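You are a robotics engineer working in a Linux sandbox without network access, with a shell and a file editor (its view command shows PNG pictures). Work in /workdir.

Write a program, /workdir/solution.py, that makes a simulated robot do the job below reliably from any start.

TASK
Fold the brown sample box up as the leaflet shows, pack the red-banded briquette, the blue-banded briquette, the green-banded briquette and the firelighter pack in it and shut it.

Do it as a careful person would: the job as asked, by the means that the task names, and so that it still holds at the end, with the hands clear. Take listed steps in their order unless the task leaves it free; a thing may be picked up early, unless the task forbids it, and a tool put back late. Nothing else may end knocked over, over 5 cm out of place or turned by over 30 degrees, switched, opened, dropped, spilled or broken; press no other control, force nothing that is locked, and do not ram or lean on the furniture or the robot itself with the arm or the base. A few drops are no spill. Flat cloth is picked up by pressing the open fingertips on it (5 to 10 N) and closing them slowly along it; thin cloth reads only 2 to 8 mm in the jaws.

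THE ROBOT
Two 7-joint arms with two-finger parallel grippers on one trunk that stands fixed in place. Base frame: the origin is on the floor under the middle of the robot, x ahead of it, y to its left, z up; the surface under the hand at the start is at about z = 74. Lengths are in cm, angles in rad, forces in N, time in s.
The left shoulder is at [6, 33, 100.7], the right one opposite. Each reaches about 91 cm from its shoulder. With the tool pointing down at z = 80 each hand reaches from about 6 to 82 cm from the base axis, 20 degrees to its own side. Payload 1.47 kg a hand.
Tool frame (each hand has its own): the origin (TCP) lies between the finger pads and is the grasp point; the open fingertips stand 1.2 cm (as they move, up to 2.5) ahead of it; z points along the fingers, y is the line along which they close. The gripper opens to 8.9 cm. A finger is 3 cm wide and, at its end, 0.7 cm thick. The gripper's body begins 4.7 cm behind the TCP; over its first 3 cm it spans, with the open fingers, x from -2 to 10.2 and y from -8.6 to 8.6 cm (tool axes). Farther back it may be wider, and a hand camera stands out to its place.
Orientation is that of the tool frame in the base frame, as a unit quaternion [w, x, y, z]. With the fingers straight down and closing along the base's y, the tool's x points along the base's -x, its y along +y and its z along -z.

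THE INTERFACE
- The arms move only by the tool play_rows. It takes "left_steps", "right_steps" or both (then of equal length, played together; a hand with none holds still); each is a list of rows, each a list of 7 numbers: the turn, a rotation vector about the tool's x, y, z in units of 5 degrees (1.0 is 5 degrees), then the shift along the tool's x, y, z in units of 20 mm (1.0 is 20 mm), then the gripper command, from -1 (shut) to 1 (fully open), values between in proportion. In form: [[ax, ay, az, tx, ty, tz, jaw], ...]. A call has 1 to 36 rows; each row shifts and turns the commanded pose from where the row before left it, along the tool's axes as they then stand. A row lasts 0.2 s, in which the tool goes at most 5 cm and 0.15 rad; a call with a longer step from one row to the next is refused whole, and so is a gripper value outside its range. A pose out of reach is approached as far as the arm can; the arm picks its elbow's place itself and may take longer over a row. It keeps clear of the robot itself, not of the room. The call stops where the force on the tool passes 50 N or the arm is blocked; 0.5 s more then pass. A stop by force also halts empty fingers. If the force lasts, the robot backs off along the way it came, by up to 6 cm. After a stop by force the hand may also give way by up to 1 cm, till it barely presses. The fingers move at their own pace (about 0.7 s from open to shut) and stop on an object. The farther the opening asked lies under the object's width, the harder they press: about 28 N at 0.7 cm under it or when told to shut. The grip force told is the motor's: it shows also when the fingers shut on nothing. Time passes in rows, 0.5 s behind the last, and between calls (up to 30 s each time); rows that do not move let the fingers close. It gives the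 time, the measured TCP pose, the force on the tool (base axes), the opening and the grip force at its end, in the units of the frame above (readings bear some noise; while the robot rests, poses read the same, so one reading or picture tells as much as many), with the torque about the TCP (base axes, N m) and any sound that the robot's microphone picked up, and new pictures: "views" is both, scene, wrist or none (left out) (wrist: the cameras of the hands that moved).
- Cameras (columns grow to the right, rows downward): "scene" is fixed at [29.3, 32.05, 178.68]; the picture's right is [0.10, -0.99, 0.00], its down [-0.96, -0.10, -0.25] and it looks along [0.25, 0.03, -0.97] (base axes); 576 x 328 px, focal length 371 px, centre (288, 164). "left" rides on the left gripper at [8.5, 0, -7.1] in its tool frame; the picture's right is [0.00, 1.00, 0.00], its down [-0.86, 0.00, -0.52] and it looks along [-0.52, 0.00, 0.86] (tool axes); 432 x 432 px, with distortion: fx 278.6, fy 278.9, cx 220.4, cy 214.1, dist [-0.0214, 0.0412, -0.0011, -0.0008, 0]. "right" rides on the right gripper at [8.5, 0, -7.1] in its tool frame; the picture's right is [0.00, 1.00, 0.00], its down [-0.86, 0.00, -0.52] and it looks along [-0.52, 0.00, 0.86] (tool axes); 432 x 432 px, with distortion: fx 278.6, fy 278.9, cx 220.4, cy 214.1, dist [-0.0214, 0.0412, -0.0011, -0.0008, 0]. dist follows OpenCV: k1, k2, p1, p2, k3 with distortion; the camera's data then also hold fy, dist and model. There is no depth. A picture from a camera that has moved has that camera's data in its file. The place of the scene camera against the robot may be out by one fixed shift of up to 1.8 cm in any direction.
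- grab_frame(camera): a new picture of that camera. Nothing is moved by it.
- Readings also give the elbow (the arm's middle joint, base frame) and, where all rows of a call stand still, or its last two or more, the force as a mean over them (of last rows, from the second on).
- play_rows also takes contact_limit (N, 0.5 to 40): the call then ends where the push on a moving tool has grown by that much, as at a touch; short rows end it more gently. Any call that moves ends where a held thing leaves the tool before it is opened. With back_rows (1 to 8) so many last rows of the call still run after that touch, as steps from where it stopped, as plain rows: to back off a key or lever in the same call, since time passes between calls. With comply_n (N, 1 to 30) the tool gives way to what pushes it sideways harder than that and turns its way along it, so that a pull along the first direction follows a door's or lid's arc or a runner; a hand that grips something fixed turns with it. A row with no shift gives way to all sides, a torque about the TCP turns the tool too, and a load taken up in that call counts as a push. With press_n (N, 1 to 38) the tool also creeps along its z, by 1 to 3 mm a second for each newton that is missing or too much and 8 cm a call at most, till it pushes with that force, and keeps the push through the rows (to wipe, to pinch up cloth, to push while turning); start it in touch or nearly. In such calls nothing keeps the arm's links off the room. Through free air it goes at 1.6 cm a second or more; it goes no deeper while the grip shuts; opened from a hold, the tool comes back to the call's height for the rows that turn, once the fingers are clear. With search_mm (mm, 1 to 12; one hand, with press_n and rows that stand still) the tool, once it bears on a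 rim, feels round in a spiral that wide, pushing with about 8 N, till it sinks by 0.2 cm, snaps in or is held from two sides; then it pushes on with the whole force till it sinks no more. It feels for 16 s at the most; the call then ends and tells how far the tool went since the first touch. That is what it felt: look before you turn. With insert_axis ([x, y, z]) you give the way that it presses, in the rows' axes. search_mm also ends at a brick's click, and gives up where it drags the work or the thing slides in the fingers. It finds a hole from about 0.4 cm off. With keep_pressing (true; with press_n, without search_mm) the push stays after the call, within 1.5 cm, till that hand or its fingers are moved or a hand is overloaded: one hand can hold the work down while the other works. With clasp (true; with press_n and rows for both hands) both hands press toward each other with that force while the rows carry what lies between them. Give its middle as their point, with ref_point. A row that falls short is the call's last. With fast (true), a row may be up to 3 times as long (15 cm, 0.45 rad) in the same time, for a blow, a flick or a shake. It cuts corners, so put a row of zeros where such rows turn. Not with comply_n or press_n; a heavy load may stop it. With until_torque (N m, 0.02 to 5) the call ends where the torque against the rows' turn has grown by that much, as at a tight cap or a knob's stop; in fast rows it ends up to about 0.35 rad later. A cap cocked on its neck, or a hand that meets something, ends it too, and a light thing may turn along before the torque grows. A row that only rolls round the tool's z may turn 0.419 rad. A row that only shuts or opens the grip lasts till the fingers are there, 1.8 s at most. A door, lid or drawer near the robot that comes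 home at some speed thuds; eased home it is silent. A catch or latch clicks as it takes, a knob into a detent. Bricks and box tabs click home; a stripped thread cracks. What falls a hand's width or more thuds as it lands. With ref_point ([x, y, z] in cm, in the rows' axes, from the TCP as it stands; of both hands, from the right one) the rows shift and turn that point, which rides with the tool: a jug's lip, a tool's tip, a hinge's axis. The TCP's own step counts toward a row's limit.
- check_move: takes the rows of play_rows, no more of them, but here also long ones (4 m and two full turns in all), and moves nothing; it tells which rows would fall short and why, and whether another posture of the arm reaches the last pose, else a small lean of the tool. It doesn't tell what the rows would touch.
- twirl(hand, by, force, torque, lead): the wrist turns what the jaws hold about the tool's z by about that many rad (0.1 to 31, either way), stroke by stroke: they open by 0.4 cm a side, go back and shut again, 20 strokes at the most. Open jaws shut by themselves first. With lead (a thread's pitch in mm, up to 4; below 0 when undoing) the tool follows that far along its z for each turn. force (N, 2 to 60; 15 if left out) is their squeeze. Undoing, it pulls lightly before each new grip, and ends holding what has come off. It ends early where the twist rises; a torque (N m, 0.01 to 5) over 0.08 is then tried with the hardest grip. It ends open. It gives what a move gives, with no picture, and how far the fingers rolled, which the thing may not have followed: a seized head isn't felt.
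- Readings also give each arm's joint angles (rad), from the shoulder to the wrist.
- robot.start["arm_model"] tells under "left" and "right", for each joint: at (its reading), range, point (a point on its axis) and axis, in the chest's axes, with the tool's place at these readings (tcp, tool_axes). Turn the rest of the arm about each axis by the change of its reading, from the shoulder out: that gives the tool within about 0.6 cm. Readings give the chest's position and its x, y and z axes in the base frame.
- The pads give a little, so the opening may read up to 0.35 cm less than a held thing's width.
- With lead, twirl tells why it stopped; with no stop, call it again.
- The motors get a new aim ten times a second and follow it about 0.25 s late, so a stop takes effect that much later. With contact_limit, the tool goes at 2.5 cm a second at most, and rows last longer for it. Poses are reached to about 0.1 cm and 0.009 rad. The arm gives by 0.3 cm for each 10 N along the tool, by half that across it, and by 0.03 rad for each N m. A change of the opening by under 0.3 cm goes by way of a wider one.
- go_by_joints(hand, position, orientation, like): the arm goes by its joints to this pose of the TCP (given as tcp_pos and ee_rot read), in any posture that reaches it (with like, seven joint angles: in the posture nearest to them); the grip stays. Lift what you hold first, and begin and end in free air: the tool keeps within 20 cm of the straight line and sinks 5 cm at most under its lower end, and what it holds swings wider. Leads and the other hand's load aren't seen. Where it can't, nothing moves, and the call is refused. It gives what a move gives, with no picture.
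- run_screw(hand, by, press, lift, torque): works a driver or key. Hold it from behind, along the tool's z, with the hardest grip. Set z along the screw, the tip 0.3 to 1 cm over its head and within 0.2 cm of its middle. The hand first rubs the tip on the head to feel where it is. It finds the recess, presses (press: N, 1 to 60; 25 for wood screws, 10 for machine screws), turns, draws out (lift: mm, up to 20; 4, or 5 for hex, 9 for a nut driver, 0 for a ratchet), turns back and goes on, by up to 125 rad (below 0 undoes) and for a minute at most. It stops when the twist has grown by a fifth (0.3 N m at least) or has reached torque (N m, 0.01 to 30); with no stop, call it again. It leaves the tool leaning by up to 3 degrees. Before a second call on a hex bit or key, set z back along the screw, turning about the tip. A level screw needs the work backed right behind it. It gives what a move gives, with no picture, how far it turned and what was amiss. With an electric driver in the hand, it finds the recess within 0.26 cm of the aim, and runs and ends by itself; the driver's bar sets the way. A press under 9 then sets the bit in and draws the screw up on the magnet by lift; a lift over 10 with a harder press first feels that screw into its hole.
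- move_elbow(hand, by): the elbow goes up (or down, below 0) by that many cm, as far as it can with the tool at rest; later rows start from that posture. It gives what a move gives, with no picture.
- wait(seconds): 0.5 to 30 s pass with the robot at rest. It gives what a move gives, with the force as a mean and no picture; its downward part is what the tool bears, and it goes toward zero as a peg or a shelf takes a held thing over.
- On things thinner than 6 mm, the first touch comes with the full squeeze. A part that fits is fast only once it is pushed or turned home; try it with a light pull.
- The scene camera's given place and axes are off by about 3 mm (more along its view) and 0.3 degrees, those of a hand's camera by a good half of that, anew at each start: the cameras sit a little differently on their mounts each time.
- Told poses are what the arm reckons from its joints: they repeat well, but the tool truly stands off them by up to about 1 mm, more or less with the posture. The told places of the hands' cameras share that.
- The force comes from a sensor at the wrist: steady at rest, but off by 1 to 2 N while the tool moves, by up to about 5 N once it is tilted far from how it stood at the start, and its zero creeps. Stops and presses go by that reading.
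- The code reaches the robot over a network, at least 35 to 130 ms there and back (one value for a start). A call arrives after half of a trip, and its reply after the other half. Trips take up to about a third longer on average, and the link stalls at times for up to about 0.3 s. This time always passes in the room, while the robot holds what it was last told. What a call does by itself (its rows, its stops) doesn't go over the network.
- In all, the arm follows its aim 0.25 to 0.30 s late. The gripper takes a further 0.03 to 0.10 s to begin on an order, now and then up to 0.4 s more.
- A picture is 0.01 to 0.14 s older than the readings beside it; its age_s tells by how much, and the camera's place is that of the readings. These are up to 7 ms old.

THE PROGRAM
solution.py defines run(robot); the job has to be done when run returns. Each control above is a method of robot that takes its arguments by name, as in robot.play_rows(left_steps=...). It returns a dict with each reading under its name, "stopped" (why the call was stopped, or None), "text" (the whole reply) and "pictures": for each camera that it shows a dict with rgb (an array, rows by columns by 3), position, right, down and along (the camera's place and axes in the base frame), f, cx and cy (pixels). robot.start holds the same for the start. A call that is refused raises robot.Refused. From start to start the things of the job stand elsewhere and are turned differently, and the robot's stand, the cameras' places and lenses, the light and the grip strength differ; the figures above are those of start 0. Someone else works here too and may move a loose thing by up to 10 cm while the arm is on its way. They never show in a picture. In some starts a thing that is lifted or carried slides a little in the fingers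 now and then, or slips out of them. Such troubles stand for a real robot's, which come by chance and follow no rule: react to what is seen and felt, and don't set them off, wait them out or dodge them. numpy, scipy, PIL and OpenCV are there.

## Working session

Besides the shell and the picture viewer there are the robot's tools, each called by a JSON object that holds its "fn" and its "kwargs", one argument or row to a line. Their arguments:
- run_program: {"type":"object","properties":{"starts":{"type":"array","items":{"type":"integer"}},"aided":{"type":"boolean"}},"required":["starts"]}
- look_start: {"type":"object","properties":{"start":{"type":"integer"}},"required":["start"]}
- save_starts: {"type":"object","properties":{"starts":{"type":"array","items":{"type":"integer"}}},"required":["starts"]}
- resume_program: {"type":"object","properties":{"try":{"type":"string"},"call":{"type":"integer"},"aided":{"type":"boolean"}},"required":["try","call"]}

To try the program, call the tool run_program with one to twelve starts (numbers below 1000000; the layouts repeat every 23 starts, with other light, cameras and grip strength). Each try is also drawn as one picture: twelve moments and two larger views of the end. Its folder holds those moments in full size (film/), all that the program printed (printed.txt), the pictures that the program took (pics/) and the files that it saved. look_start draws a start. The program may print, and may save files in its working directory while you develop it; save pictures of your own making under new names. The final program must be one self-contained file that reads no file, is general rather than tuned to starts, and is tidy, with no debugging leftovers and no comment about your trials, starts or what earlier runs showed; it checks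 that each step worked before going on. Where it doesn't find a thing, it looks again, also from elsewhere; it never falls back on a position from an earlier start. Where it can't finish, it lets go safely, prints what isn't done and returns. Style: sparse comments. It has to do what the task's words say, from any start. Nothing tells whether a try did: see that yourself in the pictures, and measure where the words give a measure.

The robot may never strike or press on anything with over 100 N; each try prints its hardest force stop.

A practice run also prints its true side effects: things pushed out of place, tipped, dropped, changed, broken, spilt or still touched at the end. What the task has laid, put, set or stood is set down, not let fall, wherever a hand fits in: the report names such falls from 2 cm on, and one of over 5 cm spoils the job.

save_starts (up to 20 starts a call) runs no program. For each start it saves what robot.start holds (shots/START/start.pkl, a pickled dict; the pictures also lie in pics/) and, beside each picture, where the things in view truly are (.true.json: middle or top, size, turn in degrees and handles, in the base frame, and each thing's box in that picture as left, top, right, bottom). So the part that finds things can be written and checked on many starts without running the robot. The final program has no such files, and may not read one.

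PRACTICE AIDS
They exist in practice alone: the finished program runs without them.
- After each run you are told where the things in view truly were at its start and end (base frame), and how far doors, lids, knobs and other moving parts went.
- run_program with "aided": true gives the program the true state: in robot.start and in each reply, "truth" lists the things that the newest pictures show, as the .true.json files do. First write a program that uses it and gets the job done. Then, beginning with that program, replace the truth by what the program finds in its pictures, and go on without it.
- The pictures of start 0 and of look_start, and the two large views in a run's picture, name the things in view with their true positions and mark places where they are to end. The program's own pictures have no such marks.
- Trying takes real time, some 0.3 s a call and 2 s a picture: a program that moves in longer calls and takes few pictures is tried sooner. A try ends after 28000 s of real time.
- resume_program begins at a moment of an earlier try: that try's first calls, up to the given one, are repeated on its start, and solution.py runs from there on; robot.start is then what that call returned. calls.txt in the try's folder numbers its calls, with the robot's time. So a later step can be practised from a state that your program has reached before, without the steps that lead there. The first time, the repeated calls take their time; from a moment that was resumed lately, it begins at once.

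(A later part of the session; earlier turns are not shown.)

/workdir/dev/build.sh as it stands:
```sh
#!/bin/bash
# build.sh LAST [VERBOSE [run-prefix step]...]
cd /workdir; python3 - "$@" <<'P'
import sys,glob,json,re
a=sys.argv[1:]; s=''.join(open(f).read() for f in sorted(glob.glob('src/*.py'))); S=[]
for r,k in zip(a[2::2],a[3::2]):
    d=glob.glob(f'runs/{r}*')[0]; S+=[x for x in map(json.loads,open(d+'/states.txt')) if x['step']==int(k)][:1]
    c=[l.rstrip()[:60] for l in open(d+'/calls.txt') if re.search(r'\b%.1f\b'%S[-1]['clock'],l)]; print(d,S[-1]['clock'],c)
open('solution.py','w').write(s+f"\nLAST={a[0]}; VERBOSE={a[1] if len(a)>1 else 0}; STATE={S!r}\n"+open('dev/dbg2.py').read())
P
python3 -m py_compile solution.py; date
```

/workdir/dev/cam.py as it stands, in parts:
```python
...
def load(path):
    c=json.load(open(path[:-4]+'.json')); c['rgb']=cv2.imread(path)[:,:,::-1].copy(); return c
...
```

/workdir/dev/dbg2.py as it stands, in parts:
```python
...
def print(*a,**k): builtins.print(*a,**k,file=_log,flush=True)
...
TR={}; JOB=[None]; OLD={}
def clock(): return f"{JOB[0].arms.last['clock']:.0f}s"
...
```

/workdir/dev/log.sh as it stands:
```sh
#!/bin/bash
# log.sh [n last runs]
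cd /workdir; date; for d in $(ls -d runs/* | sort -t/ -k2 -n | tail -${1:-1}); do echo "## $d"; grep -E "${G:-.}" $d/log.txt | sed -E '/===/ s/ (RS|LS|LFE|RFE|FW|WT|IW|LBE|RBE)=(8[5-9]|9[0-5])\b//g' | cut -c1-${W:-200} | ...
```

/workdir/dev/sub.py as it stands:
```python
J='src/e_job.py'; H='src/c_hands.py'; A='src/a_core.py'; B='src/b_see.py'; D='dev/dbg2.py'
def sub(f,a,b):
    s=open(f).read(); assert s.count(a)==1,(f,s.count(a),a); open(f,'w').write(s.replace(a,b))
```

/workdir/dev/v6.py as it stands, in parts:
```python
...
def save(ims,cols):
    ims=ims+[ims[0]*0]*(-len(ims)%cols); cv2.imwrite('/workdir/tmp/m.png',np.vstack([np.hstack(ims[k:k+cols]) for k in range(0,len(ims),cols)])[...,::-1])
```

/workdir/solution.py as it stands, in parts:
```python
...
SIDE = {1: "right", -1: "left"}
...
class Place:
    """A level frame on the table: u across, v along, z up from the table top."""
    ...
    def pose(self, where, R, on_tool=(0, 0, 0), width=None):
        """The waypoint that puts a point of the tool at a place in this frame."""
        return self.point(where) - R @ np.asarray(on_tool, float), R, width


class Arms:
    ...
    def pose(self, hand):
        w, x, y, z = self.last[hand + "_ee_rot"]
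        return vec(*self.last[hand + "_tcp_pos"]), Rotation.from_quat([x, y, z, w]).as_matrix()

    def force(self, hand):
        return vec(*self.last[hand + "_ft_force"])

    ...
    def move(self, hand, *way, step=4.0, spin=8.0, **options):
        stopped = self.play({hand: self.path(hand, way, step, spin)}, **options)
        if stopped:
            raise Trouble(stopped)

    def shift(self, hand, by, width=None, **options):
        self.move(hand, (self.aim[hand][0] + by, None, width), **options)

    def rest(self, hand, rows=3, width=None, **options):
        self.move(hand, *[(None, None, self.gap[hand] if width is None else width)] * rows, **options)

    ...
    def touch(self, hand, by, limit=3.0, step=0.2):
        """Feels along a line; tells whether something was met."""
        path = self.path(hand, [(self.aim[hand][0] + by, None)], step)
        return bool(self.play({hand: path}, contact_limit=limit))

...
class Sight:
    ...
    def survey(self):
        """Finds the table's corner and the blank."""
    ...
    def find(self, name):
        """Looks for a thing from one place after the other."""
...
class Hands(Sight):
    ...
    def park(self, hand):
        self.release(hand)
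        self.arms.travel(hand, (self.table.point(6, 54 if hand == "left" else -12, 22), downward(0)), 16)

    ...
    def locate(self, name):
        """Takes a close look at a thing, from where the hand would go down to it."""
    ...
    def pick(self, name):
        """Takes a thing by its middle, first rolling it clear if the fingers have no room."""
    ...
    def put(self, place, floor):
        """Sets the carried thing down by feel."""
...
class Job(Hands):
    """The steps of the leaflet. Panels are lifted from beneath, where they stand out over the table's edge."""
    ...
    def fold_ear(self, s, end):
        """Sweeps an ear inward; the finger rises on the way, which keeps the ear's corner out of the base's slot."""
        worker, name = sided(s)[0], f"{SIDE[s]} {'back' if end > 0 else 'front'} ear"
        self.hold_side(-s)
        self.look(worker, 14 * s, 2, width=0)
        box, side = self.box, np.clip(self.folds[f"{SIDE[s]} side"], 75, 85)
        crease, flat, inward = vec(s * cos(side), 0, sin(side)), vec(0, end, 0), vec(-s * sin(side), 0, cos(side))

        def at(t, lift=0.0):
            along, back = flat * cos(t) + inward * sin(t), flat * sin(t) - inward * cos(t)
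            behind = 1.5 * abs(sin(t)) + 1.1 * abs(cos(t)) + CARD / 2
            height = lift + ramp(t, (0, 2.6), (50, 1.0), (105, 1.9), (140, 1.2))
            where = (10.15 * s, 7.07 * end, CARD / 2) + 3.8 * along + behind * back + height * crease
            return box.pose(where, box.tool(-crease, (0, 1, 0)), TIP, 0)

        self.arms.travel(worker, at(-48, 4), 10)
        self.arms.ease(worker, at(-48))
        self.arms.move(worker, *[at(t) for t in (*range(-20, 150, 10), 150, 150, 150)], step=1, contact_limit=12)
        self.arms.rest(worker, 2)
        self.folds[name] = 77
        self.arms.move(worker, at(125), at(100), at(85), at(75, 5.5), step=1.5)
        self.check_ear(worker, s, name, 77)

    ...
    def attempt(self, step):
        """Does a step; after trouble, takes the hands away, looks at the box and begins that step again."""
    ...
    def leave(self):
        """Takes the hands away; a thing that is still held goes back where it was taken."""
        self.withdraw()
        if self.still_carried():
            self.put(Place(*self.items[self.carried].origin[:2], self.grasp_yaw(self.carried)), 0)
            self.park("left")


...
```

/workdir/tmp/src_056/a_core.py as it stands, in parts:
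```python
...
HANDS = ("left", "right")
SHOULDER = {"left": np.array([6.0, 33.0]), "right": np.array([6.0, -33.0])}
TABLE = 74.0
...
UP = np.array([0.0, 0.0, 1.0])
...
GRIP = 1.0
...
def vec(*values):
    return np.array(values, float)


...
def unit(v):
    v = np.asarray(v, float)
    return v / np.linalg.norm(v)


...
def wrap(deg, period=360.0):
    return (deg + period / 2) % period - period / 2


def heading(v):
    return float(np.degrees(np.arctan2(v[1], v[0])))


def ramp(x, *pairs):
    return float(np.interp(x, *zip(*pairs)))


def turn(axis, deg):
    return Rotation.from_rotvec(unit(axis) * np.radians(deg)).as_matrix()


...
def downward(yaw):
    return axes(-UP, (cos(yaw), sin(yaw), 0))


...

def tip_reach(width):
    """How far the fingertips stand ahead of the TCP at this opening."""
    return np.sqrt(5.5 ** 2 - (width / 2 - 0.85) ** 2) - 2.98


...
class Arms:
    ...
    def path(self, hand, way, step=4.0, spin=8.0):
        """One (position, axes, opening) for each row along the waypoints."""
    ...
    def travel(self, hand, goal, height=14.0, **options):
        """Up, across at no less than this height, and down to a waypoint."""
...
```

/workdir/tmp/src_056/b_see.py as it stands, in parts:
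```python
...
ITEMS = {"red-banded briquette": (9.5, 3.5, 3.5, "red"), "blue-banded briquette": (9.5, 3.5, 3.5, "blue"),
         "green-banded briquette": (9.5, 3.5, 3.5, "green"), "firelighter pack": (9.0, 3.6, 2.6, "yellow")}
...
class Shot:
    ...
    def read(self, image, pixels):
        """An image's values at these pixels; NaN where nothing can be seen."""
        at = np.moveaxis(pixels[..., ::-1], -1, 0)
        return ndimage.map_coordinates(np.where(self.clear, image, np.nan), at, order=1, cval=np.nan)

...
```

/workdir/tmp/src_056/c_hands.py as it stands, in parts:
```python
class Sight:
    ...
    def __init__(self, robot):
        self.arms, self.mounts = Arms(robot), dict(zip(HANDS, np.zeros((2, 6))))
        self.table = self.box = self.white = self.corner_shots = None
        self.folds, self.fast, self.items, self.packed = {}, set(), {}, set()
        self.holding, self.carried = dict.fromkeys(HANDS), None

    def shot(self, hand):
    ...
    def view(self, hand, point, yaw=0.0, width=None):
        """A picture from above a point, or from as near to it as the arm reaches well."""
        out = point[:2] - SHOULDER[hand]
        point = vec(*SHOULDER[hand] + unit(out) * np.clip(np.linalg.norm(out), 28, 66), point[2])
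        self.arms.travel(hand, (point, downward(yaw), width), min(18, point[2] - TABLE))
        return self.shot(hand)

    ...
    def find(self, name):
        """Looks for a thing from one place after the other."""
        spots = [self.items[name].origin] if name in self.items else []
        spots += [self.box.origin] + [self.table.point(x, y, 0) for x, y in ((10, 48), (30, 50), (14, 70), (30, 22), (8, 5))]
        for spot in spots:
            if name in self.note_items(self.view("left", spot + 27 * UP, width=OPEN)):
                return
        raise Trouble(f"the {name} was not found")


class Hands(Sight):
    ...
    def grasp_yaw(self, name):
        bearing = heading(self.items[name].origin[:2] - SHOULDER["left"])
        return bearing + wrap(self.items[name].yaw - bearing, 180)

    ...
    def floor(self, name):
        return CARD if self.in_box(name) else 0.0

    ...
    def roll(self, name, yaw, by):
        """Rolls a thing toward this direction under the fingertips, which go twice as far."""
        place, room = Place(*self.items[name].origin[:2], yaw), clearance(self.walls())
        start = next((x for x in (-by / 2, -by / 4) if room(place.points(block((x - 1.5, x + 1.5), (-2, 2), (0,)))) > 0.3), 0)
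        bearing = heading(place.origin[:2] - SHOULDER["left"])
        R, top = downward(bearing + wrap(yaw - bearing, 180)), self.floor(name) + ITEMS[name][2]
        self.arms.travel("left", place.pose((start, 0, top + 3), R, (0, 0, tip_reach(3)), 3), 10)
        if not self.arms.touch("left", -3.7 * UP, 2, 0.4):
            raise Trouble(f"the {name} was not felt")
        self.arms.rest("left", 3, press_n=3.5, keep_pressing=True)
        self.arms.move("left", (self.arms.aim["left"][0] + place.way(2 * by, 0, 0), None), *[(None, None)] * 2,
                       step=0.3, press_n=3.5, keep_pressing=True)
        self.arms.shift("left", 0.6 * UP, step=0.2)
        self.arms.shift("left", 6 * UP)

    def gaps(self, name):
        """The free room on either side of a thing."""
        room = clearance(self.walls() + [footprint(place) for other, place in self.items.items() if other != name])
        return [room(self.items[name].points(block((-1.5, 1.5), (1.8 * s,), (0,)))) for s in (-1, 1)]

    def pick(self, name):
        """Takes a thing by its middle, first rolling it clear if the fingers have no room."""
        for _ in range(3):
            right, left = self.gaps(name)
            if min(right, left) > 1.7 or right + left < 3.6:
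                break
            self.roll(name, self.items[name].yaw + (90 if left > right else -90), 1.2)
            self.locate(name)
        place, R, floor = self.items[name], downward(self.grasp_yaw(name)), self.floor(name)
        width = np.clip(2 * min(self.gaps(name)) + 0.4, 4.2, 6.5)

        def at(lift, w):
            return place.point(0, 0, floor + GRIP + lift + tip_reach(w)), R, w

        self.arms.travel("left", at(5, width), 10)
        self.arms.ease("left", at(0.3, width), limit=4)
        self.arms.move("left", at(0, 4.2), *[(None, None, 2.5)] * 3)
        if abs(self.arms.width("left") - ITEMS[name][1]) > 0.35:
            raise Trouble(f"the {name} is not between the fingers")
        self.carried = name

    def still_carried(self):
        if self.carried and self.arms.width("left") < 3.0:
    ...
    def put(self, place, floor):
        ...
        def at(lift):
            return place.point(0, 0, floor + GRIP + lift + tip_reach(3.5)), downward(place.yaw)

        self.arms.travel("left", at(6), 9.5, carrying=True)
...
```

View /workdir/tmp/last.png

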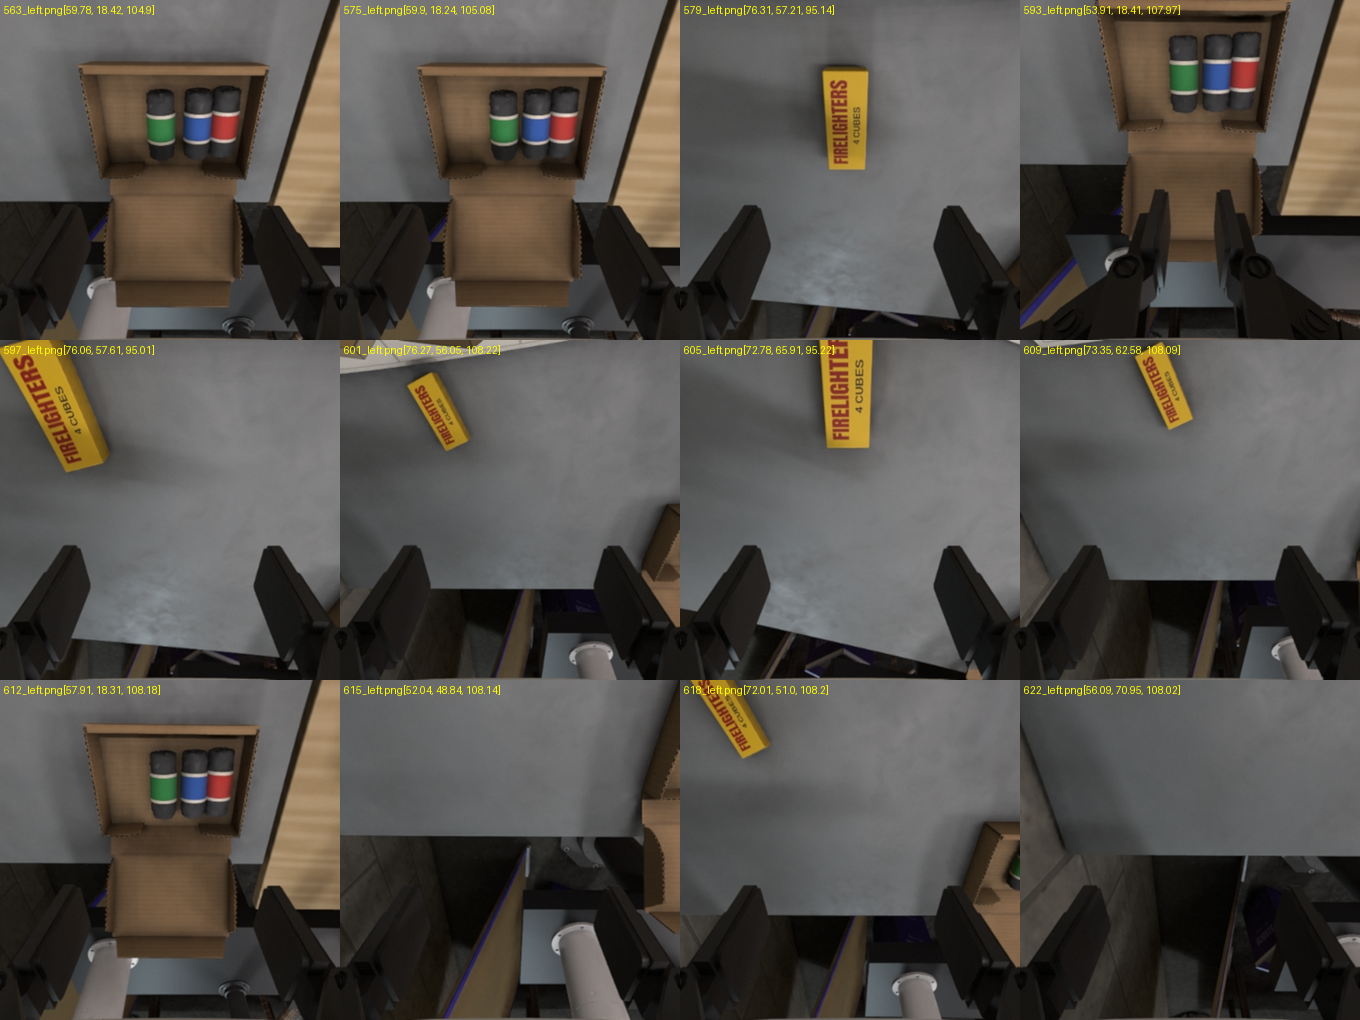

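```bash
cd /workdir && python3 - <<'P'
exec(open('dev/sub.py').read())
sub(A,'''def tip_reach(width):''','''def outward(point, deg=None, hand="left"):
    """The turn that leans the fingers away from the shoulder; by default as far as it takes to reach the point."""
    x, y = point[:2] - SHOULDER[hand]
    return turn((y, -x, 0), ramp(np.hypot(x, y), (69, 0), (80, 25)) if deg is None else deg)


def tip_reach(width):''')
sub(H,'''        """A picture from above a point, or from as near to it as the arm reaches well."""
        out = point[:2] - SHOULDER[hand]
        point = vec(*SHOULDER[hand] + unit(out) * np.clip(np.linalg.norm(out), 28, 66), point[2])
        self.arms.travel(hand, (point, downward(yaw), width), min(18, point[2] - TABLE))
''','''        """A picture from above a point; toward one that is too far, the hand leans."""
        out, height = point[:2] - SHOULDER[hand], point[2] - TABLE
        lean = outward(point, np.clip(heading((height, np.linalg.norm(out) - 66)), 0, 35), hand)
        point = vec(*SHOULDER[hand] + unit(out) * np.clip(np.linalg.norm(out), 28, 66), point[2])
        self.arms.travel(hand, (point, lean @ downward(yaw), width), min(18, height))
''')
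sub(H,'''        spots = [self.items[name].origin] if name in self.items else []
        spots += [self.box.origin] + [self.table.point(x, y, 0) for x, y in ((10, 48), (30, 50), (14, 70), (30, 22), (8, 5))]
        for spot in spots:
''','''        spots = [self.items[name].origin] if name in self.items else []
        around = (10, 48), (30, 50), (14, 70), (42, 68), (46, 42), (36, 18), (8, 5)
        for spot in spots + [self.box.origin] + [self.table.point(x, y, 0) for x, y in around]:
''')
sub(H,'''        self.holding, self.carried = dict.fromkeys(HANDS), None
''','''        self.holding, self.carried, self.slant = dict.fromkeys(HANDS), None, 0.0
''')
sub(H,'''        R, top = downward(bearing + wrap(yaw - bearing, 180)), self.floor(name) + ITEMS[name][2]
''','''        R, top = outward(place.origin) @ downward(bearing + wrap(yaw - bearing, 180)), self.floor(name) + ITEMS[name][2]
''')
sub(H,'''        place, R, floor = self.items[name], downward(self.grasp_yaw(name)), self.floor(name)
        width = np.clip(2 * min(self.gaps(name)) + 0.4, 4.2, 6.5)

        def at(lift, w):
            return place.point(0, 0, floor + GRIP + lift + tip_reach(w)), R, w
''','''        place, floor, width = self.items[name], self.floor(name), np.clip(2 * min(self.gaps(name)) + 0.4, 4.2, 6.5)
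        R = outward(place.origin) @ downward(self.grasp_yaw(name))

        def at(lift, w):
            tips = place.point(0, 0, floor + GRIP + lift + abs(R[2, 1]) * w / 4)
            return tips - (tip_reach(w) - 0.7) * R[:, 2] + 0.7 * UP, R, w
''')
sub(H,'''        self.carried = name

''','''        self.carried, self.slant = name, heading((-R[2, 2], R[2, 0]))

''')
sub(H,'''            return place.point(0, 0, floor + GRIP + lift + tip_reach(3.5)), downward(place.yaw)
''','''            return place.point(0, 0, floor + GRIP + lift + tip_reach(3.5)), downward(place.yaw) @ turn((0, 1, 0), self.slant)
''')
P
cat src/*.py > tmp/cur.py; python3 - <<'P'
import sys; sys.path.insert(0,'/workdir/tmp')
from cur import *
p=vec(71.9,66,74)
for yaw in (26,60,116,206):
    R=outward(p)@downward(yaw); sl=heading((-R[2,2],R[2,0])); Q=downward(yaw)@turn((0,1,0),sl)
    print(yaw,R[:,2].round(2),round(sl,1),Q[:,2].round(2), R[2,0].round(2), Q[2,0].round(2))
P
tail -1 runs/053_start247/states.txt | cut -c1-1500; sed -n 555,575p runs/057_start1019/calls.txt | tr '\n' ';'
```

```text
26 [ 0.17  0.08 -0.98] 10.7 [ 0.17  0.08 -0.98] 0.19 0.19
60 [ 0.17  0.08 -0.98] 9.0 [ 0.08  0.13 -0.99] 0.15 0.16
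116 [ 0.17  0.08 -0.98] 0.1 [-0.  0. -1.] 0.0 0.0
206 [ 0.17  0.08 -0.98] -10.7 [ 0.17  0.08 -0.98] -0.19 -0.19
{"table": [33.83544645360628, -3.693350686641121, 0.0], "box": [49.728073396988904, 14.0651438283576, 90.71763797549718], "white": [4.519136905670166, 4.583531379699707, 4.603564262390137], "folds": {"right side": 90, "right front ear": 90, "right back ear": 91, "left side": 90, "left front ear": 90, "left back ear": 91, "front wall": 90, "wall top": 90, "inner wall": 90, "back wall": 87.84290287005048, "right wing": 90, "left wing": 90, "flap": 90.0, "lid": 91.65015822197432}, "fast": ["front wall", "inner wall", "left back ear", "left front ear", "left side", "left wing", "right back ear", "right front ear", "right side", "right wing", "wall top"], "packed": ["blue-banded briquette", "firelighter pack", "green-banded briquette", "red-banded briquette"], "items": {"red-banded briquette": [49.58298886782596, 6.545315946609337, 4.0], "blue-banded briquette": [49.51914386452053, 10.366664576187263, 10.0], "green-banded briquette": [49.431098627519326, 14.006649313358869, 0.0], "firelighter pack": [49.13544464111328, 19.506649017333984, 180.0]}, "mounts": {"left": [-0.01090963078721418, 0.10695475677950715, -0.18785010903587754, -0.005116214013740374, 0.0016580995739578983, 0.00013993671641372761], "right": [-0.297956423055413, 0.31024504940004555, 0.10070957883061542, -0.004309571607800857, 0.00017639505203437768, 7.89063657557635e-05]}, "holding": {"left": null, "right": null}, "carried": null, "gap": {"left": 8.9, "right": 8.9}, "pressed": {"left": false, "right": false}, "cl
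555 1010.5 s wait;556 1010.6 s grab_frame;557 1013.8 s play_rows;558 1014.9 s wait;559 1015.1 s grab_frame;560 1018.0 s play_rows;561 1019.1 s wait;562 1019.2 s grab_frame;563 1022.3 s play_rows;564 1024.4 s go_by_joints;565 1025.5 s wait;566 1025.6 s grab_frame;567 1029.2 s play_rows;568 1030.4 s wait;569 1030.5 s grab_frame;570 1033.8 s play_rows;571 1035.2 s go_by_joints;572 1036.3 s wait;573 1036.4 s grab_frame;574 1040.3 s play_rows;575 1042.1 s go_by_joints;
```

```bash
cd /workdir && python3 - <<'P'
exec(open('dev/sub.py').read())
sub(H,'''            tips = place.point(0, 0, floor + GRIP + lift + abs(R[2, 1]) * w / 4)
            return tips - (tip_reach(w) - 0.7) * R[:, 2] + 0.7 * UP, R, w
''','''            return place.pose((0, 0, floor + GRIP + lift + abs(R[2, 1]) * w / 4), R, (0, 0, tip_reach(w)), w)
''')
P
dev/build.sh 0 0; cat >> solution.py <<'P'
def run(robot):
    job=JOB[0]=Job(robot)
    for t in robot.start.get('truth',[]): TR[t['name']]=t
    job.survey(); a=job.arms; k=int(abs(job.box.yaw))%2
    def show(tag,name): print(clock(),tag,name[:4],TR[name]['centre'],TR[name]['yaw'],TR[name].get('tilt'),'w',a.width('left'),'slant',round(job.slant,1))
    names=list(ITEMS)
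    for name,(x,y),rel in ((names[3],(70,73),(0,90)[k]),(names[2],(69,75),(90,0)[k]),(names[3],(68,77),(50,130)[k])):
        try:
            job.find(name); job.locate(name); home=job.items[name]; job.pick(name)
            far=Place(x,y,heading(vec(x,y)-SHOULDER['left'])+rel); R=outward(far.origin)@downward(wrap(far.yaw-30,180)+30)
            at=lambda z: far.pose((0,0,z),R,(0,0,tip_reach(3.5)))
            a.travel('left',at(5),10); a.touch('left',-5*UP,3,.3); a.rest('left',3,width=5); a.rest('left',3,width=6.5); a.shift('left',8*UP,step=1.5); job.carried=None
            job.items[name]=home; job.park('left')
            def again(): job.locate(name); show('far',name); job.pick(name)
            job.attempt(again); show('held',name)
            job.put(Place(*home.origin[:2],job.grasp_yaw(name) if 0 else wrap(home.yaw,180)),0); job.locate(name); show('back',name); print('   goal',home.origin[:2],round(home.yaw))
        except Trouble as t: print('FAILED',t); job.leave()
P
```

```text
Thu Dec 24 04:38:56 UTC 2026
```

{"fn": "run_program", "kwargs": {
  "starts": [7,22],
  "aided": true
}}

```text
start 7: the program ran to its end; ended at 258 s after 160 calls; force stops 0; side effects: none; picture: runs/058_start7/film.png
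truly, at the start (base frame, cm): brown sample box middle [53.3, 24.1, 74.1], turned -57.0 degrees; red-banded briquette middle [42.2, 57.7, 75.7], turned 113.0 degrees; brown sample box inside top [53.4, 24.2, 74.3], turned -57.0 degrees; blue-banded briquette middle [57.1, 50.9, 75.7], turned 162.0 degrees; green-banded briquette middle [42.1, 45.2, 75.7], turned -94.0 degrees; firelighter pack middle [69.5, 56.7, 75.3], turned 10.0 degrees; brown sample box right front ear middle [51.7, 8.1, 74.1], turned to -0.0 degrees (shut 90.0, open 0.0); brown sample box inner wall middle [40.3, 15.7, 74.1], turned to -0.0 degrees (shut 90.0, open 0.0); brown sample box wall top middle [42.6, 17.2, 74.1], turned to -0.0 degrees (shut 90.0, open 0.0); brown sample box front wall middle [45.0, 18.7, 74.1], turned to -0.0 degrees (shut 90.0, open 0.0); brown sample box right side middle [60.1, 13.5, 74.1], turned to 0.0 degrees (shut 90.0, open 0.0); brown sample box left front ear middle [38.0, 29.2, 74.1], turned to -0.0 degrees (shut 90.0, open 0.0); brown sample box left side middle [46.4, 34.7, 74.1], turned to 0.0 degrees (shut 90.0, open 0.0); folded green t-shirt middle [60.7, -17.0, 77.1], turned -89.0 degrees; brown sample box left back ear middle [54.7, 40.0, 74.1], turned to 0.0 degrees (shut 90.0, open 0.0); brown sample box right back ear middle [68.4, 18.9, 74.1], turned to 0.0 degrees (shut 90.0, open 0.0)
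truly, at the end (base frame, cm): brown sample box middle [53.3, 24.1, 74.1], turned -57.0 degrees; red-banded briquette middle [42.2, 57.7, 75.7], turned 113.0 degrees; brown sample box inside top [53.4, 24.2, 74.3], turned -57.0 degrees; blue-banded briquette middle [57.1, 50.9, 75.7], turned 162.0 degrees; green-banded briquette middle [42.5, 45.4, 75.7], turned 86.0 degrees; firelighter pack middle [69.7, 57.1, 75.3], turned 12.0 degrees; brown sample box left lid wing middle [63.4, 44.4, 74.1], turned to 0.0 degrees (shut 90.0, open 0.0); box leaflet middle [88.3, 61.5, 87.3], turned -82.0 degrees; brown sample box lid flap middle [76.9, 39.4, 74.1], turned to 0.0 degrees (shut 90.0, open 0.0); brown sample box left back ear middle [54.7, 40.0, 74.1], turned to 0.0 degrees (shut 90.0, open 0.0); brown sample box lid middle [69.4, 34.6, 74.1], turned to 0.0 degrees (shut 90.0, open 0.0); brown sample box right front ear middle [51.7, 8.1, 74.1], turned to -0.0 degrees (shut 90.0, open 0.0); brown sample box inner wall middle [40.3, 15.7, 74.1], turned to -0.0 degrees (shut 90.0, open 0.0); brown sample box wall top middle [42.6, 17.2, 74.1], turned to -0.0 degrees (shut 90.0, open 0.0); brown sample box front wall middle [45.0, 18.7, 74.1], turned to -0.0 degrees (shut 90.0, open 0.0); brown sample box back wall middle [61.6, 29.5, 74.1], turned to -0.0 degrees (shut 90.0, open 0.0)
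truly, parts that move: brown sample box right front ear turns from 90 (shut) to 0 (open) degrees: -0 at the start, -0 to -0 on the way, -0 at the end; brown sample box inner wall turns from 90 (shut) to 0 (open) degrees: -0 at the start, -0 to -0 on the way, -0 at the end; brown sample box wall top turns from 90 (shut) to 0 (open) degrees: -0 at the start, -0 to -0 on the way, -0 at the end; brown sample box front wall turns from 90 (shut) to 0 (open) degrees: -0 at the start, -0 to -0 on the way, -0 at the end; brown sample box right side turns from 90 (shut) to 0 (open) degrees: 0 at the start, 0 to 0 on the way, 0 at the end; brown sample box left front ear turns from 90 (shut) to 0 (open) degrees: -0 at the start, -0 to -0 on the way, -0 at the end; brown sample box left side turns from 90 (shut) to 0 (open) degrees: 0 at the start, 0 to 0 on the way, 0 at the end; brown sample box left back ear turns from 90 (shut) to 0 (open) degrees: 0 at the start, 0 to 0 on the way, 0 at the end

start 22: the program ran to its end; ended at 301 s after 192 calls; force stops 0; side effects: none; picture: runs/058_start22/film.png
truly, at the start (base frame, cm): brown sample box middle [52.7, 20.4, 74.1], turned -100.0 degrees; red-banded briquette middle [44.3, 49.5, 75.7], turned -73.0 degrees; brown sample box inside top [52.9, 20.3, 74.3], turned -100.0 degrees; blue-banded briquette middle [54.1, 54.0, 75.7], turned -64.0 degrees; green-banded briquette middle [57.1, 41.8, 75.7], turned -2.0 degrees; firelighter pack middle [67.5, 42.1, 75.3], turned 82.0 degrees; brown sample box right side middle [50.6, 7.9, 74.1], turned to 0.0 degrees (shut 90.0, open 0.0); brown sample box right front ear middle [40.7, 9.7, 74.1], turned to -0.0 degrees (shut 90.0, open 0.0);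 brown sample box right back ear middle [60.2, 6.2, 74.1], turned to 0.0 degrees (shut 90.0, open 0.0); brown sample box front wall middle [43.0, 22.1, 74.1], turned to -0.0 degrees (shut 90.0, open 0.0); brown sample box wall top middle [40.3, 22.5, 74.1], turned to -0.0 degrees (shut 90.0, open 0.0); brown sample box inner wall middle [37.6, 23.0, 74.1], turned to -0.0 degrees (shut 90.0, open 0.0); brown sample box back wall middle [62.5, 18.6, 74.1], turned to -0.0 degrees (shut 90.0, open 0.0); folded green t-shirt middle [60.7, -17.0, 77.1], turned -89.0 degrees; brown sample box left front ear middle [45.1, 34.5, 74.1], turned to -0.0 degrees (shut 90.0, open 0.0); brown sample box right lid wing middle [70.0, 5.6, 74.1], turned to 0.0 degrees (shut 90.0, open 0.0)
truly, at the end (base frame, cm): brown sample box middle [52.7, 20.4, 74.1], turned -100.0 degrees; red-banded briquette middle [44.3, 49.5, 75.7], turned -73.0 degrees; brown sample box inside top [52.9, 20.3, 74.3], turned -100.0 degrees; blue-banded briquette middle [54.1, 54.0, 75.7], turned -64.0 degrees; green-banded briquette middle [57.4, 42.1, 75.7], turned -2.0 degrees; firelighter pack middle [67.1, 41.4, 75.3], turned 81.0 degrees; brown sample box left back ear middle [64.6, 31.1, 74.1], turned to 0.0 degrees (shut 90.0, open 0.0); brown sample box left lid wing middle [74.0, 28.4, 74.1], turned to 0.0 degrees (shut 90.0, open 0.0); brown sample box left side middle [54.9, 32.8, 74.1], turned to 0.0 degrees (shut 90.0, open 0.0); brown sample box left front ear middle [45.1, 34.5, 74.1], turned to -0.0 degrees (shut 90.0, open 0.0); brown sample box back wall middle [62.5, 18.6, 74.1], turned to -0.0 degrees (shut 90.0, open 0.0); brown sample box right side middle [50.6, 7.9, 74.1], turned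 to 0.0 degrees (shut 90.0, open 0.0); brown sample box right front ear middle [40.7, 9.7, 74.1], turned to -0.0 degrees (shut 90.0, open 0.0); brown sample box lid middle [71.7, 17.0, 74.1], turned to 0.0 degrees (shut 90.0, open 0.0); box leaflet middle [90.7, 57.2, 87.3], turned -94.0 degrees; brown sample box right back ear middle [60.2, 6.2, 74.1], turned to 0.0 degrees (shut 90.0, open 0.0)
truly, parts that move: brown sample box right side turns from 90 (shut) to 0 (open) degrees: 0 at the start, 0 to 0 on the way, 0 at the end; brown sample box right front ear turns from 90 (shut) to 0 (open) degrees: -0 at the start, -0 to -0 on the way, -0 at the end; brown sample box right back ear turns from 90 (shut) to 0 (open) degrees: 0 at the start, 0 to 0 on the way, 0 at the end; brown sample box front wall turns from 90 (shut) to 0 (open) degrees: -0 at the start, -0 to -0 on the way, -0 at the end; brown sample box wall top turns from 90 (shut) to 0 (open) degrees: -0 at the start, -0 to -0 on the way, -0 at the end; brown sample box inner wall turns from 90 (shut) to 0 (open) degrees: -0 at the start, -0 to -0 on the way, -0 at the end; brown sample box back wall turns from 90 (shut) to 0 (open) degrees: -0 at the start, -0 to -0 on the way, -0 at the end; brown sample box left front ear turns from 90 (shut) to 0 (open) degrees: -0 at the start, -0 to -0 on the way, -0 at the end
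```

```bash
cd /workdir && dev/log.sh 2
```

```text
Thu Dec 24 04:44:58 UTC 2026
## runs/058_start22
2s   items red[0.1 0.2 1. ] blu[0.1 0.4 2. ] gre[ 1.2 -0.  -2. ] fir[-0.1  0.7  0.6]
14s   items red[-0.7 -0.3  3. ] blu[-0.7 -0.   2. ] gre[ 0.3 -0.4  2. ] fir[-0.4 -0.2  0.2]
19s   items gre[0.5 0.2 2. ] fir[ 0.3 -0.3  0.4]
54s   items gre[0.6 0.1 4. ]
59s   items red[-0.6 -0.3  3. ] blu[-0.7 -0.   2. ] gre[-0.2  0.4  0. ]
63s   items
66s   items red[-0.5  0.   1. ]
70s   items red[-0.5 -0.3 -1. ] blu[-0.5  0.   2. ] gre[ 0.2 -0.3  2. ]
75s   items red[-0.2 -0.  -3. ] blu[-0.1  0.   0. ]
78s   items fir[-0.7  0.2  0. ]
86s   items fir[ 0.3 -0.1 -0.4]
86s far fire [70.3, 72.8, 75.3] -58.0 0 w 8.83 slant 0.0
100s held fire [70.1, 72.6, 75.3] -58.0 0 w 3.84 slant 0.0
121s   items gre[0.6 0.2 2. ] fir[ 0.4 -0.2  0.6]
121s back fire [67.3, 41.4, 75.3] 82.0 0 w 8.9 slant 0.0
   goal [67.2  41.82] 82
128s   items red[-0.6 -0.1  1. ] blu[-0.7  0.1  0. ] gre[-0.1  0.4  0. ]
131s   items blu[-1.1 -0.1 -2. ] gre[-0.1  0.3  0. ]
159s   items blu[-1.1  0.   0. ]
162s   items red[-0.6 -0.1  3. ] blu[-0.7  0.1  0. ]
166s   items
170s   items red[-0.5  0.   1. ]
173s   items red[-0.4 -0.2  1. ] blu[-0.5  0.   2. ] fir[-0.  -0.1  0.4]
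177s   items red[-0.2 -0.1 -1. ] blu[-0.1  0.1  0. ]
180s   items gre[-0.1 -0.5  2. ]
184s   items gre[-0.  -0.3  0. ]
184s far gree [69.1, 74.9, 75.8] 34.0 0 w 8.9 slant 0.0
192s held gree [68.9, 75.1, 75.7] 34.0 0 w 3.49 slant 15.4
208s   items blu[-1.1  0.   0. ] gre[-0.2  0.3  0. ]
208s back gree [57.5, 42.1, 75.7] -2.0 0 w 8.9 slant 15.4
   goal [56.96 42.13] 178
212s   items red[-0.6 -0.2  5. ] blu[-0.7 -0.   2. ] gre[-0.3  0.3  0. ] fir[-0.3 -0.2  0.9]
217s   items gre[0.6 0.2 4. ] fir[ 0.4 -0.2  0.4]
245s   items gre[0.5 0.2 4. ]
253s   items red[-0.7 -0.4  3. ] blu[-0.7 -0.   2. ] gre[-0.3  0.3  0. ]
257s   items
261s   items red[-0.5  0.   1. ]
264s   items red[-0.5 -0.3  5. ] blu[-0.5 -0.   2. ] gre[ 0.1 -0.1  4. ]
268s   items red[-0.1 -0.1 -1. ] blu[-0.1  0.1  0. ]
272s   items fir[-0.5  0.6  0.1]
275s   items fir[-0.1  0.6 -0.4]
275s far fire [68.4, 76.8, 75.3] -16.0 0 w 8.83 slant 0.0
283s held fire [68.5, 77.2, 75.3] -17.0 0 w 3.87 slant 10.9
301s   items gre[0.5 0.2 2. ] fir[ 0.3 -0.3  0. ]
301s back fire [67.1, 41.4, 75.3] 81.0 0 w 8.9 slant 10.9
   goal [67.01 41.08] 82
## runs/058_start7
2s   items red[-0.1 -0.1  1. ] blu[-0.  -0.1  2. ] gre[-0.  -0.2  0. ] fir[ 0.1 -0.2  0.3]
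16s   items red[0.1 0.4 1. ] blu[0.1 0.2 2. ] gre[-0.2  0.2 -2. ] fir[-0.1 -0.3  0. ]
19s   items blu[0.1 0.3 4. ] fir[ 0.  -0.2  0. ]
49s   items blu[0.1 0.2 4. ]
54s   items red[0.1 0.4 1. ] blu[0.2 0.2 2. ] gre[-0.2  0.3 -2. ] fir[-0.4 -0.   0. ]
59s   items fir[-0.5 -0.2 -0.6]
59s far fire [70.1, 73.1, 75.3] 32.0 0 w 8.85 slant 0.0
66s held fire [70.0, 73.3, 75.3] 31.0 0 w 3.57 slant 16.1
82s   items blu[0.1 0.3 4. ] fir[-0.  -0.3 -0.1]
82s back fire [69.6, 56.9, 75.3] 10.0 0 w 8.85 slant 16.1
   goal [69.43 56.92] 10
89s   items red[0.  0.2 1. ] gre[-0.1  0.2  0. ]
94s   items gre[-0.2 -0.1  0. ]
126s   items
132s   items red[0.  0.2 1. ]
136s   items
139s   items red[-0.   0.2  1. ]
142s   items red[0.1 0.3 3. ] blu[0.1 0.2 2. ] fir[-0.2 -0.2  0.3]
146s   items red[-0.1  0.3 -1. ]
150s   items red[-0.   0.4  1. ] gre[-0.1  0.3  0. ] fir[-0.2 -0.2 -0.5]
154s   items gre[-0.1  0.3 -4. ]
154s far gree [69.2, 75.1, 75.8] 124.0 3 w 8.89 slant 0.0
169s held gree [69.3, 75.3, 75.8] 120.0 4 w 3.61 slant 1.1
185s   items gre[-0.2 -0.1  2. ]
185s back gree [42.5, 45.4, 75.7] 86.0 30 w 8.85 slant 1.1
   goal [42.03 45.42] 86
190s   items red[0.  0.3 1. ] blu[0.2 0.2 2. ] gre[-0.2  0.2 -4. ] fir[-0.2 -0.2  0.1]
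194s   items blu[0.1 0.2 4. ] fir[-0.  -0.2  0.3]
224s   items blu[0.1 0.2 4. ]
228s   items red[0.1 0.3 1. ] blu[0.1 0.2 2. ] gre[-0.1  0.3 -2. ] fir[-0.3  0.1  0.1]
233s   items fir[-0.3  0.2  3. ]
233s far fire [67.9, 77.0, 75.3] 87.0 0 w 8.85 slant 0.0
241s held fire [68.0, 76.9, 75.3] 89.0 0 w 3.84 slant 9.8
258s   items blu[0.1 0.2 4. ] fir[ 0.  -0.3 -0.1]
258s back fire [69.7, 57.1, 75.3] 12.0 0 w 8.89 slant 9.8
   goal [69.56 57.14] 10
```

```bash
cd /workdir && python3 - <<'P'
exec(open('dev/sub.py').read())
sub(H,'''ITEMS[name][1]) > 0.35:''','''ITEMS[name][1]) > 0.35 + abs(R[2, 1]):''')
P
python3 - <<'P'
import glob,json
from PIL import Image, ImageDraw
rows=[]
for r in ('056_start1004','056_start1007','057_start1019'):
    fs=sorted(glob.glob(f'/workdir/runs/{r}/pics/*_left.png')); z=[json.load(open(f[:-3]+'json'))['position'][2] for f in fs]
    i=next(i for i in range(len(fs)) if abs(z[i]-108)<.4 and z[i-1]<96 and i>3 and abs(json.load(open(fs[i][:-3]+'json'))['position'][1]-json.load(open(fs[i-1][:-3]+'json'))['position'][1])>8)
    rows.append(fs[i-1:i+4])
W=Image.new('RGB',(5*280,3*280))
for a,row in enumerate(rows):
    for b,f in enumerate(row):
        im=Image.open(f).convert('RGB').resize((280,280),Image.LANCZOS); ImageDraw.Draw(im).text((4,4),f[23:27]+' '+f.split('/')[-1][:3]+str(json.load(open(f[:-3]+'json'))['position']),fill='yellow'); W.paste(im,(b*280,a*280))
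W.save('/workdir/tmp/last.png')
P
```

```text
Traceback (most recent call last):
  File "<stdin>", line 6, in <module>
StopIteration
```

View /workdir/tmp/last.png

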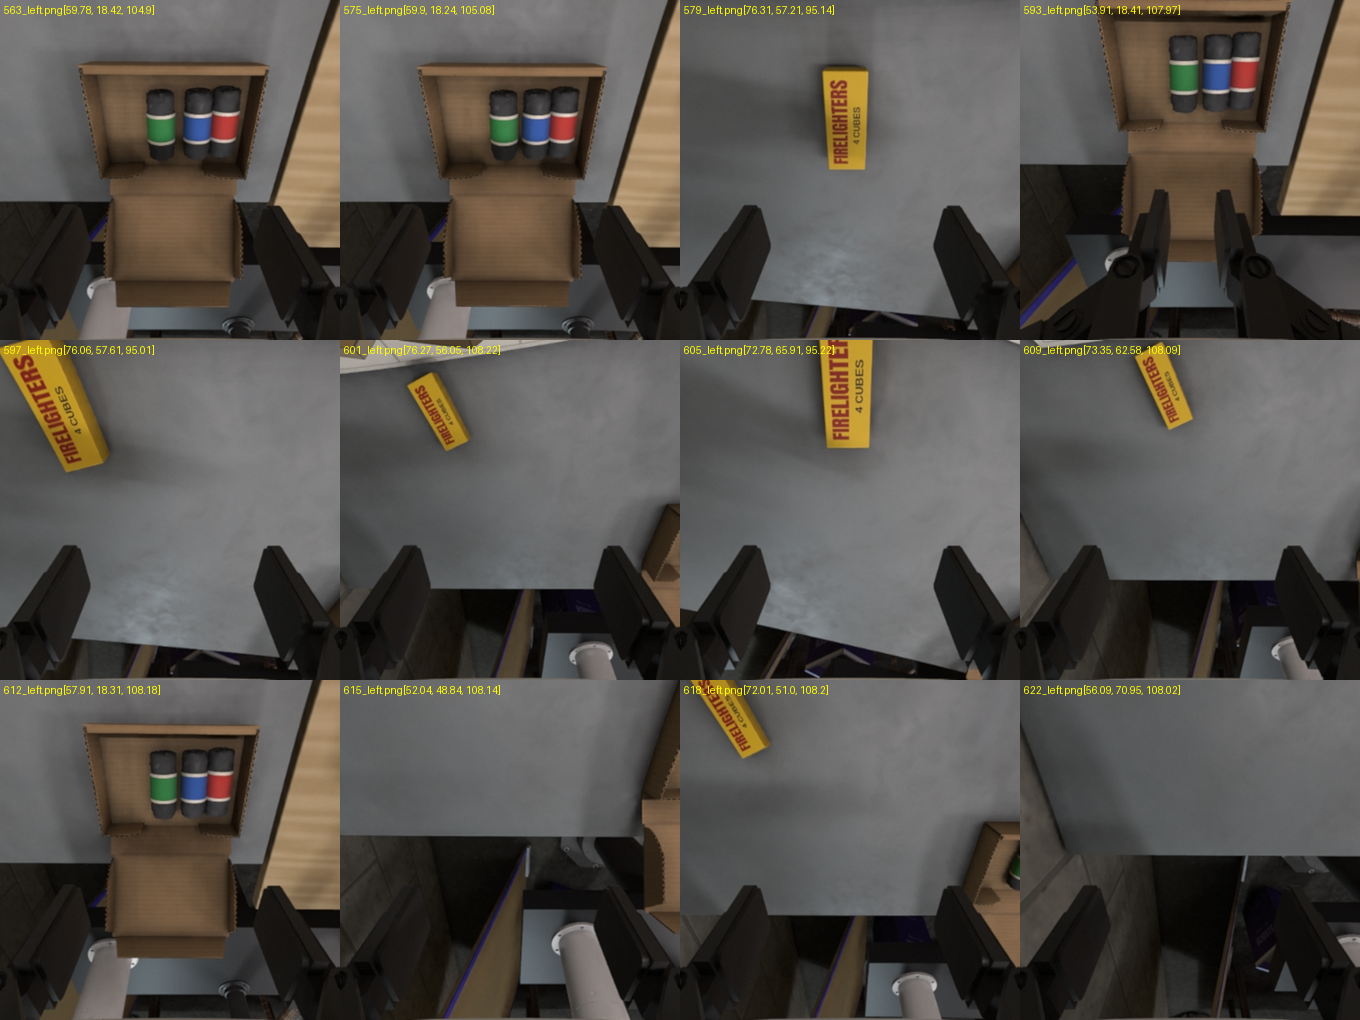

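```bash
cd /workdir && python3 - <<'P'
import glob,json
for r in ('056_start1004','056_start1007','057_start1019'):
    fs=sorted(glob.glob(f'/workdir/runs/{r}/pics/*_left.json'))
    P=[(f.split('/')[-1][:3],json.load(open(f))['position']) for f in fs]
    print(r,[ (P[i-1][0],P[i][0],[round(x) for x in P[i][1]]) for i in range(2,len(P)) if abs(P[i][1][2]-108)<.5 and P[i][1][1]<33][:4])
P
```

```text
056_start1004 [('226', '243', [60, 9, 108])]
056_start1007 [('196', '214', [60, 9, 108])]
057_start1019 [('186', '205', [59, 14, 108]), ('579', '593', [54, 18, 108]), ('609', '612', [58, 18, 108]), ('622', '625', [72, 23, 108])]
```

```bash
cd /workdir && python3 - <<'P'
import glob,json
from PIL import Image, ImageDraw
rows=[('056_start1004',('226','243','257','268')),('056_start1007',('196','214')),('057_start1019',('186','205'))]
fs=[f'/workdir/runs/{r}/pics/{n}_left.png' for r,ns in rows for n in ns]
W=Image.new('RGB',(4*340,2*340))
for i,f in enumerate(fs):
    im=Image.open(f).convert('RGB').resize((340,340),Image.LANCZOS); ImageDraw.Draw(im).text((4,4),f[23:27]+' '+f.split('/')[-1][:3],fill='yellow'); W.paste(im,(i%4*340,i//4*340))
W.save('/workdir/tmp/last.png')
P
grep -n grab_frame runs/056_start1004/calls.txt | sed -n 20,26p; sed -n 200,222p runs/056_start1004/calls.txt | tr '\n' ';'
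```

```text
173:173 301.8 s grab_frame
179:179 310.7 s grab_frame
190:190 330.2 s grab_frame
206:206 356.0 s grab_frame
210:210 362.5 s grab_frame
219:219 377.1 s grab_frame
229:229 397.1 s grab_frame
200 348.0 s play_rows;201 349.1 s play_rows;202 350.1 s play_rows;203 352.2 s play_rows;204 354.9 s play_rows;205 355.9 s wait;206 356.0 s grab_frame;207 359.3 s play_rows;208 361.4 s play_rows;209 362.4 s wait;210 362.5 s grab_frame;211 364.5 s play_rows;212 365.5 s play_rows;213 368.3 s play_rows;214 369.5 s play_rows;215 371.1 s play_rows;216 373.9 s play_rows;217 376.0 s play_rows;218 377.1 s wait;219 377.1 s grab_frame;220 379.0 s play_rows;221 380.0 s play_rows;222 382.2 s play_rows;
```

View /workdir/tmp/last.png

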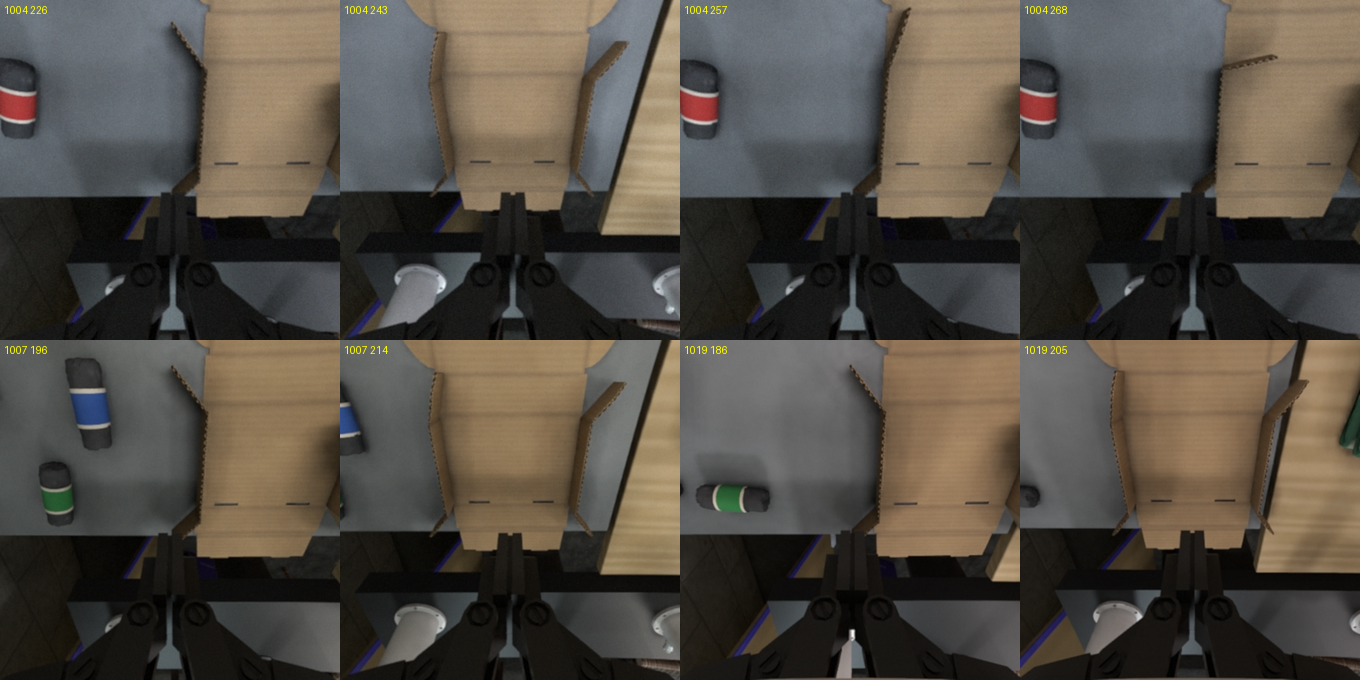

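```bash
cd /workdir && python3 - <<'P'
exec(open('dev/sub.py').read())
sub(J,"ramp(t, (0, 2.6), (50, 1.0), (105, 1.9), (140, 1.2))","ramp(t, (-48, 1.3), (-10, 0.7), (105, 2.1), (140, 1.2))")
sub(J,'side"], 75, 85)','side"], 80, 85)')
sub(J,"Sweeps an ear inward; the finger rises on the way, which keeps the ear's corner out of the base's slot.","Sweeps an ear inward; the finger begins low and rises, so that the ear's lower edge does not catch.")
P
cat > tmp/ear.py <<'P'
s=open('/workdir/solution.py').read()
old="self.arms.move(worker, *[at(t) for t in (*range(-20, 150, 10), 150, 150, 150)], step=1, contact_limit=12)\n"
new="""for ts in ((-20,-10,0),(10,20),(30,40),(50,60),(70,80),(90,100),(110,120,130,140,150,150,150)):
            self.arms.move(worker, *[at(t) for t in ts], step=1, contact_limit=12, views='wrist'); print(ts[-1],[TR['brown sample box '+n]['now'] for n in (name,SIDE[s]+' side')],self.arms.force(worker),self.arms.pose(worker)[0][2]-76.45)
"""
assert old in s
open('/workdir/solution.py','w').write(s.replace(old,new))
P
dev/build.sh 8 0 053_start247 5; python3 tmp/ear.py
```

```text
runs/053_start247 225.3 ['117 225.3 s wait']
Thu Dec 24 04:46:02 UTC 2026
```

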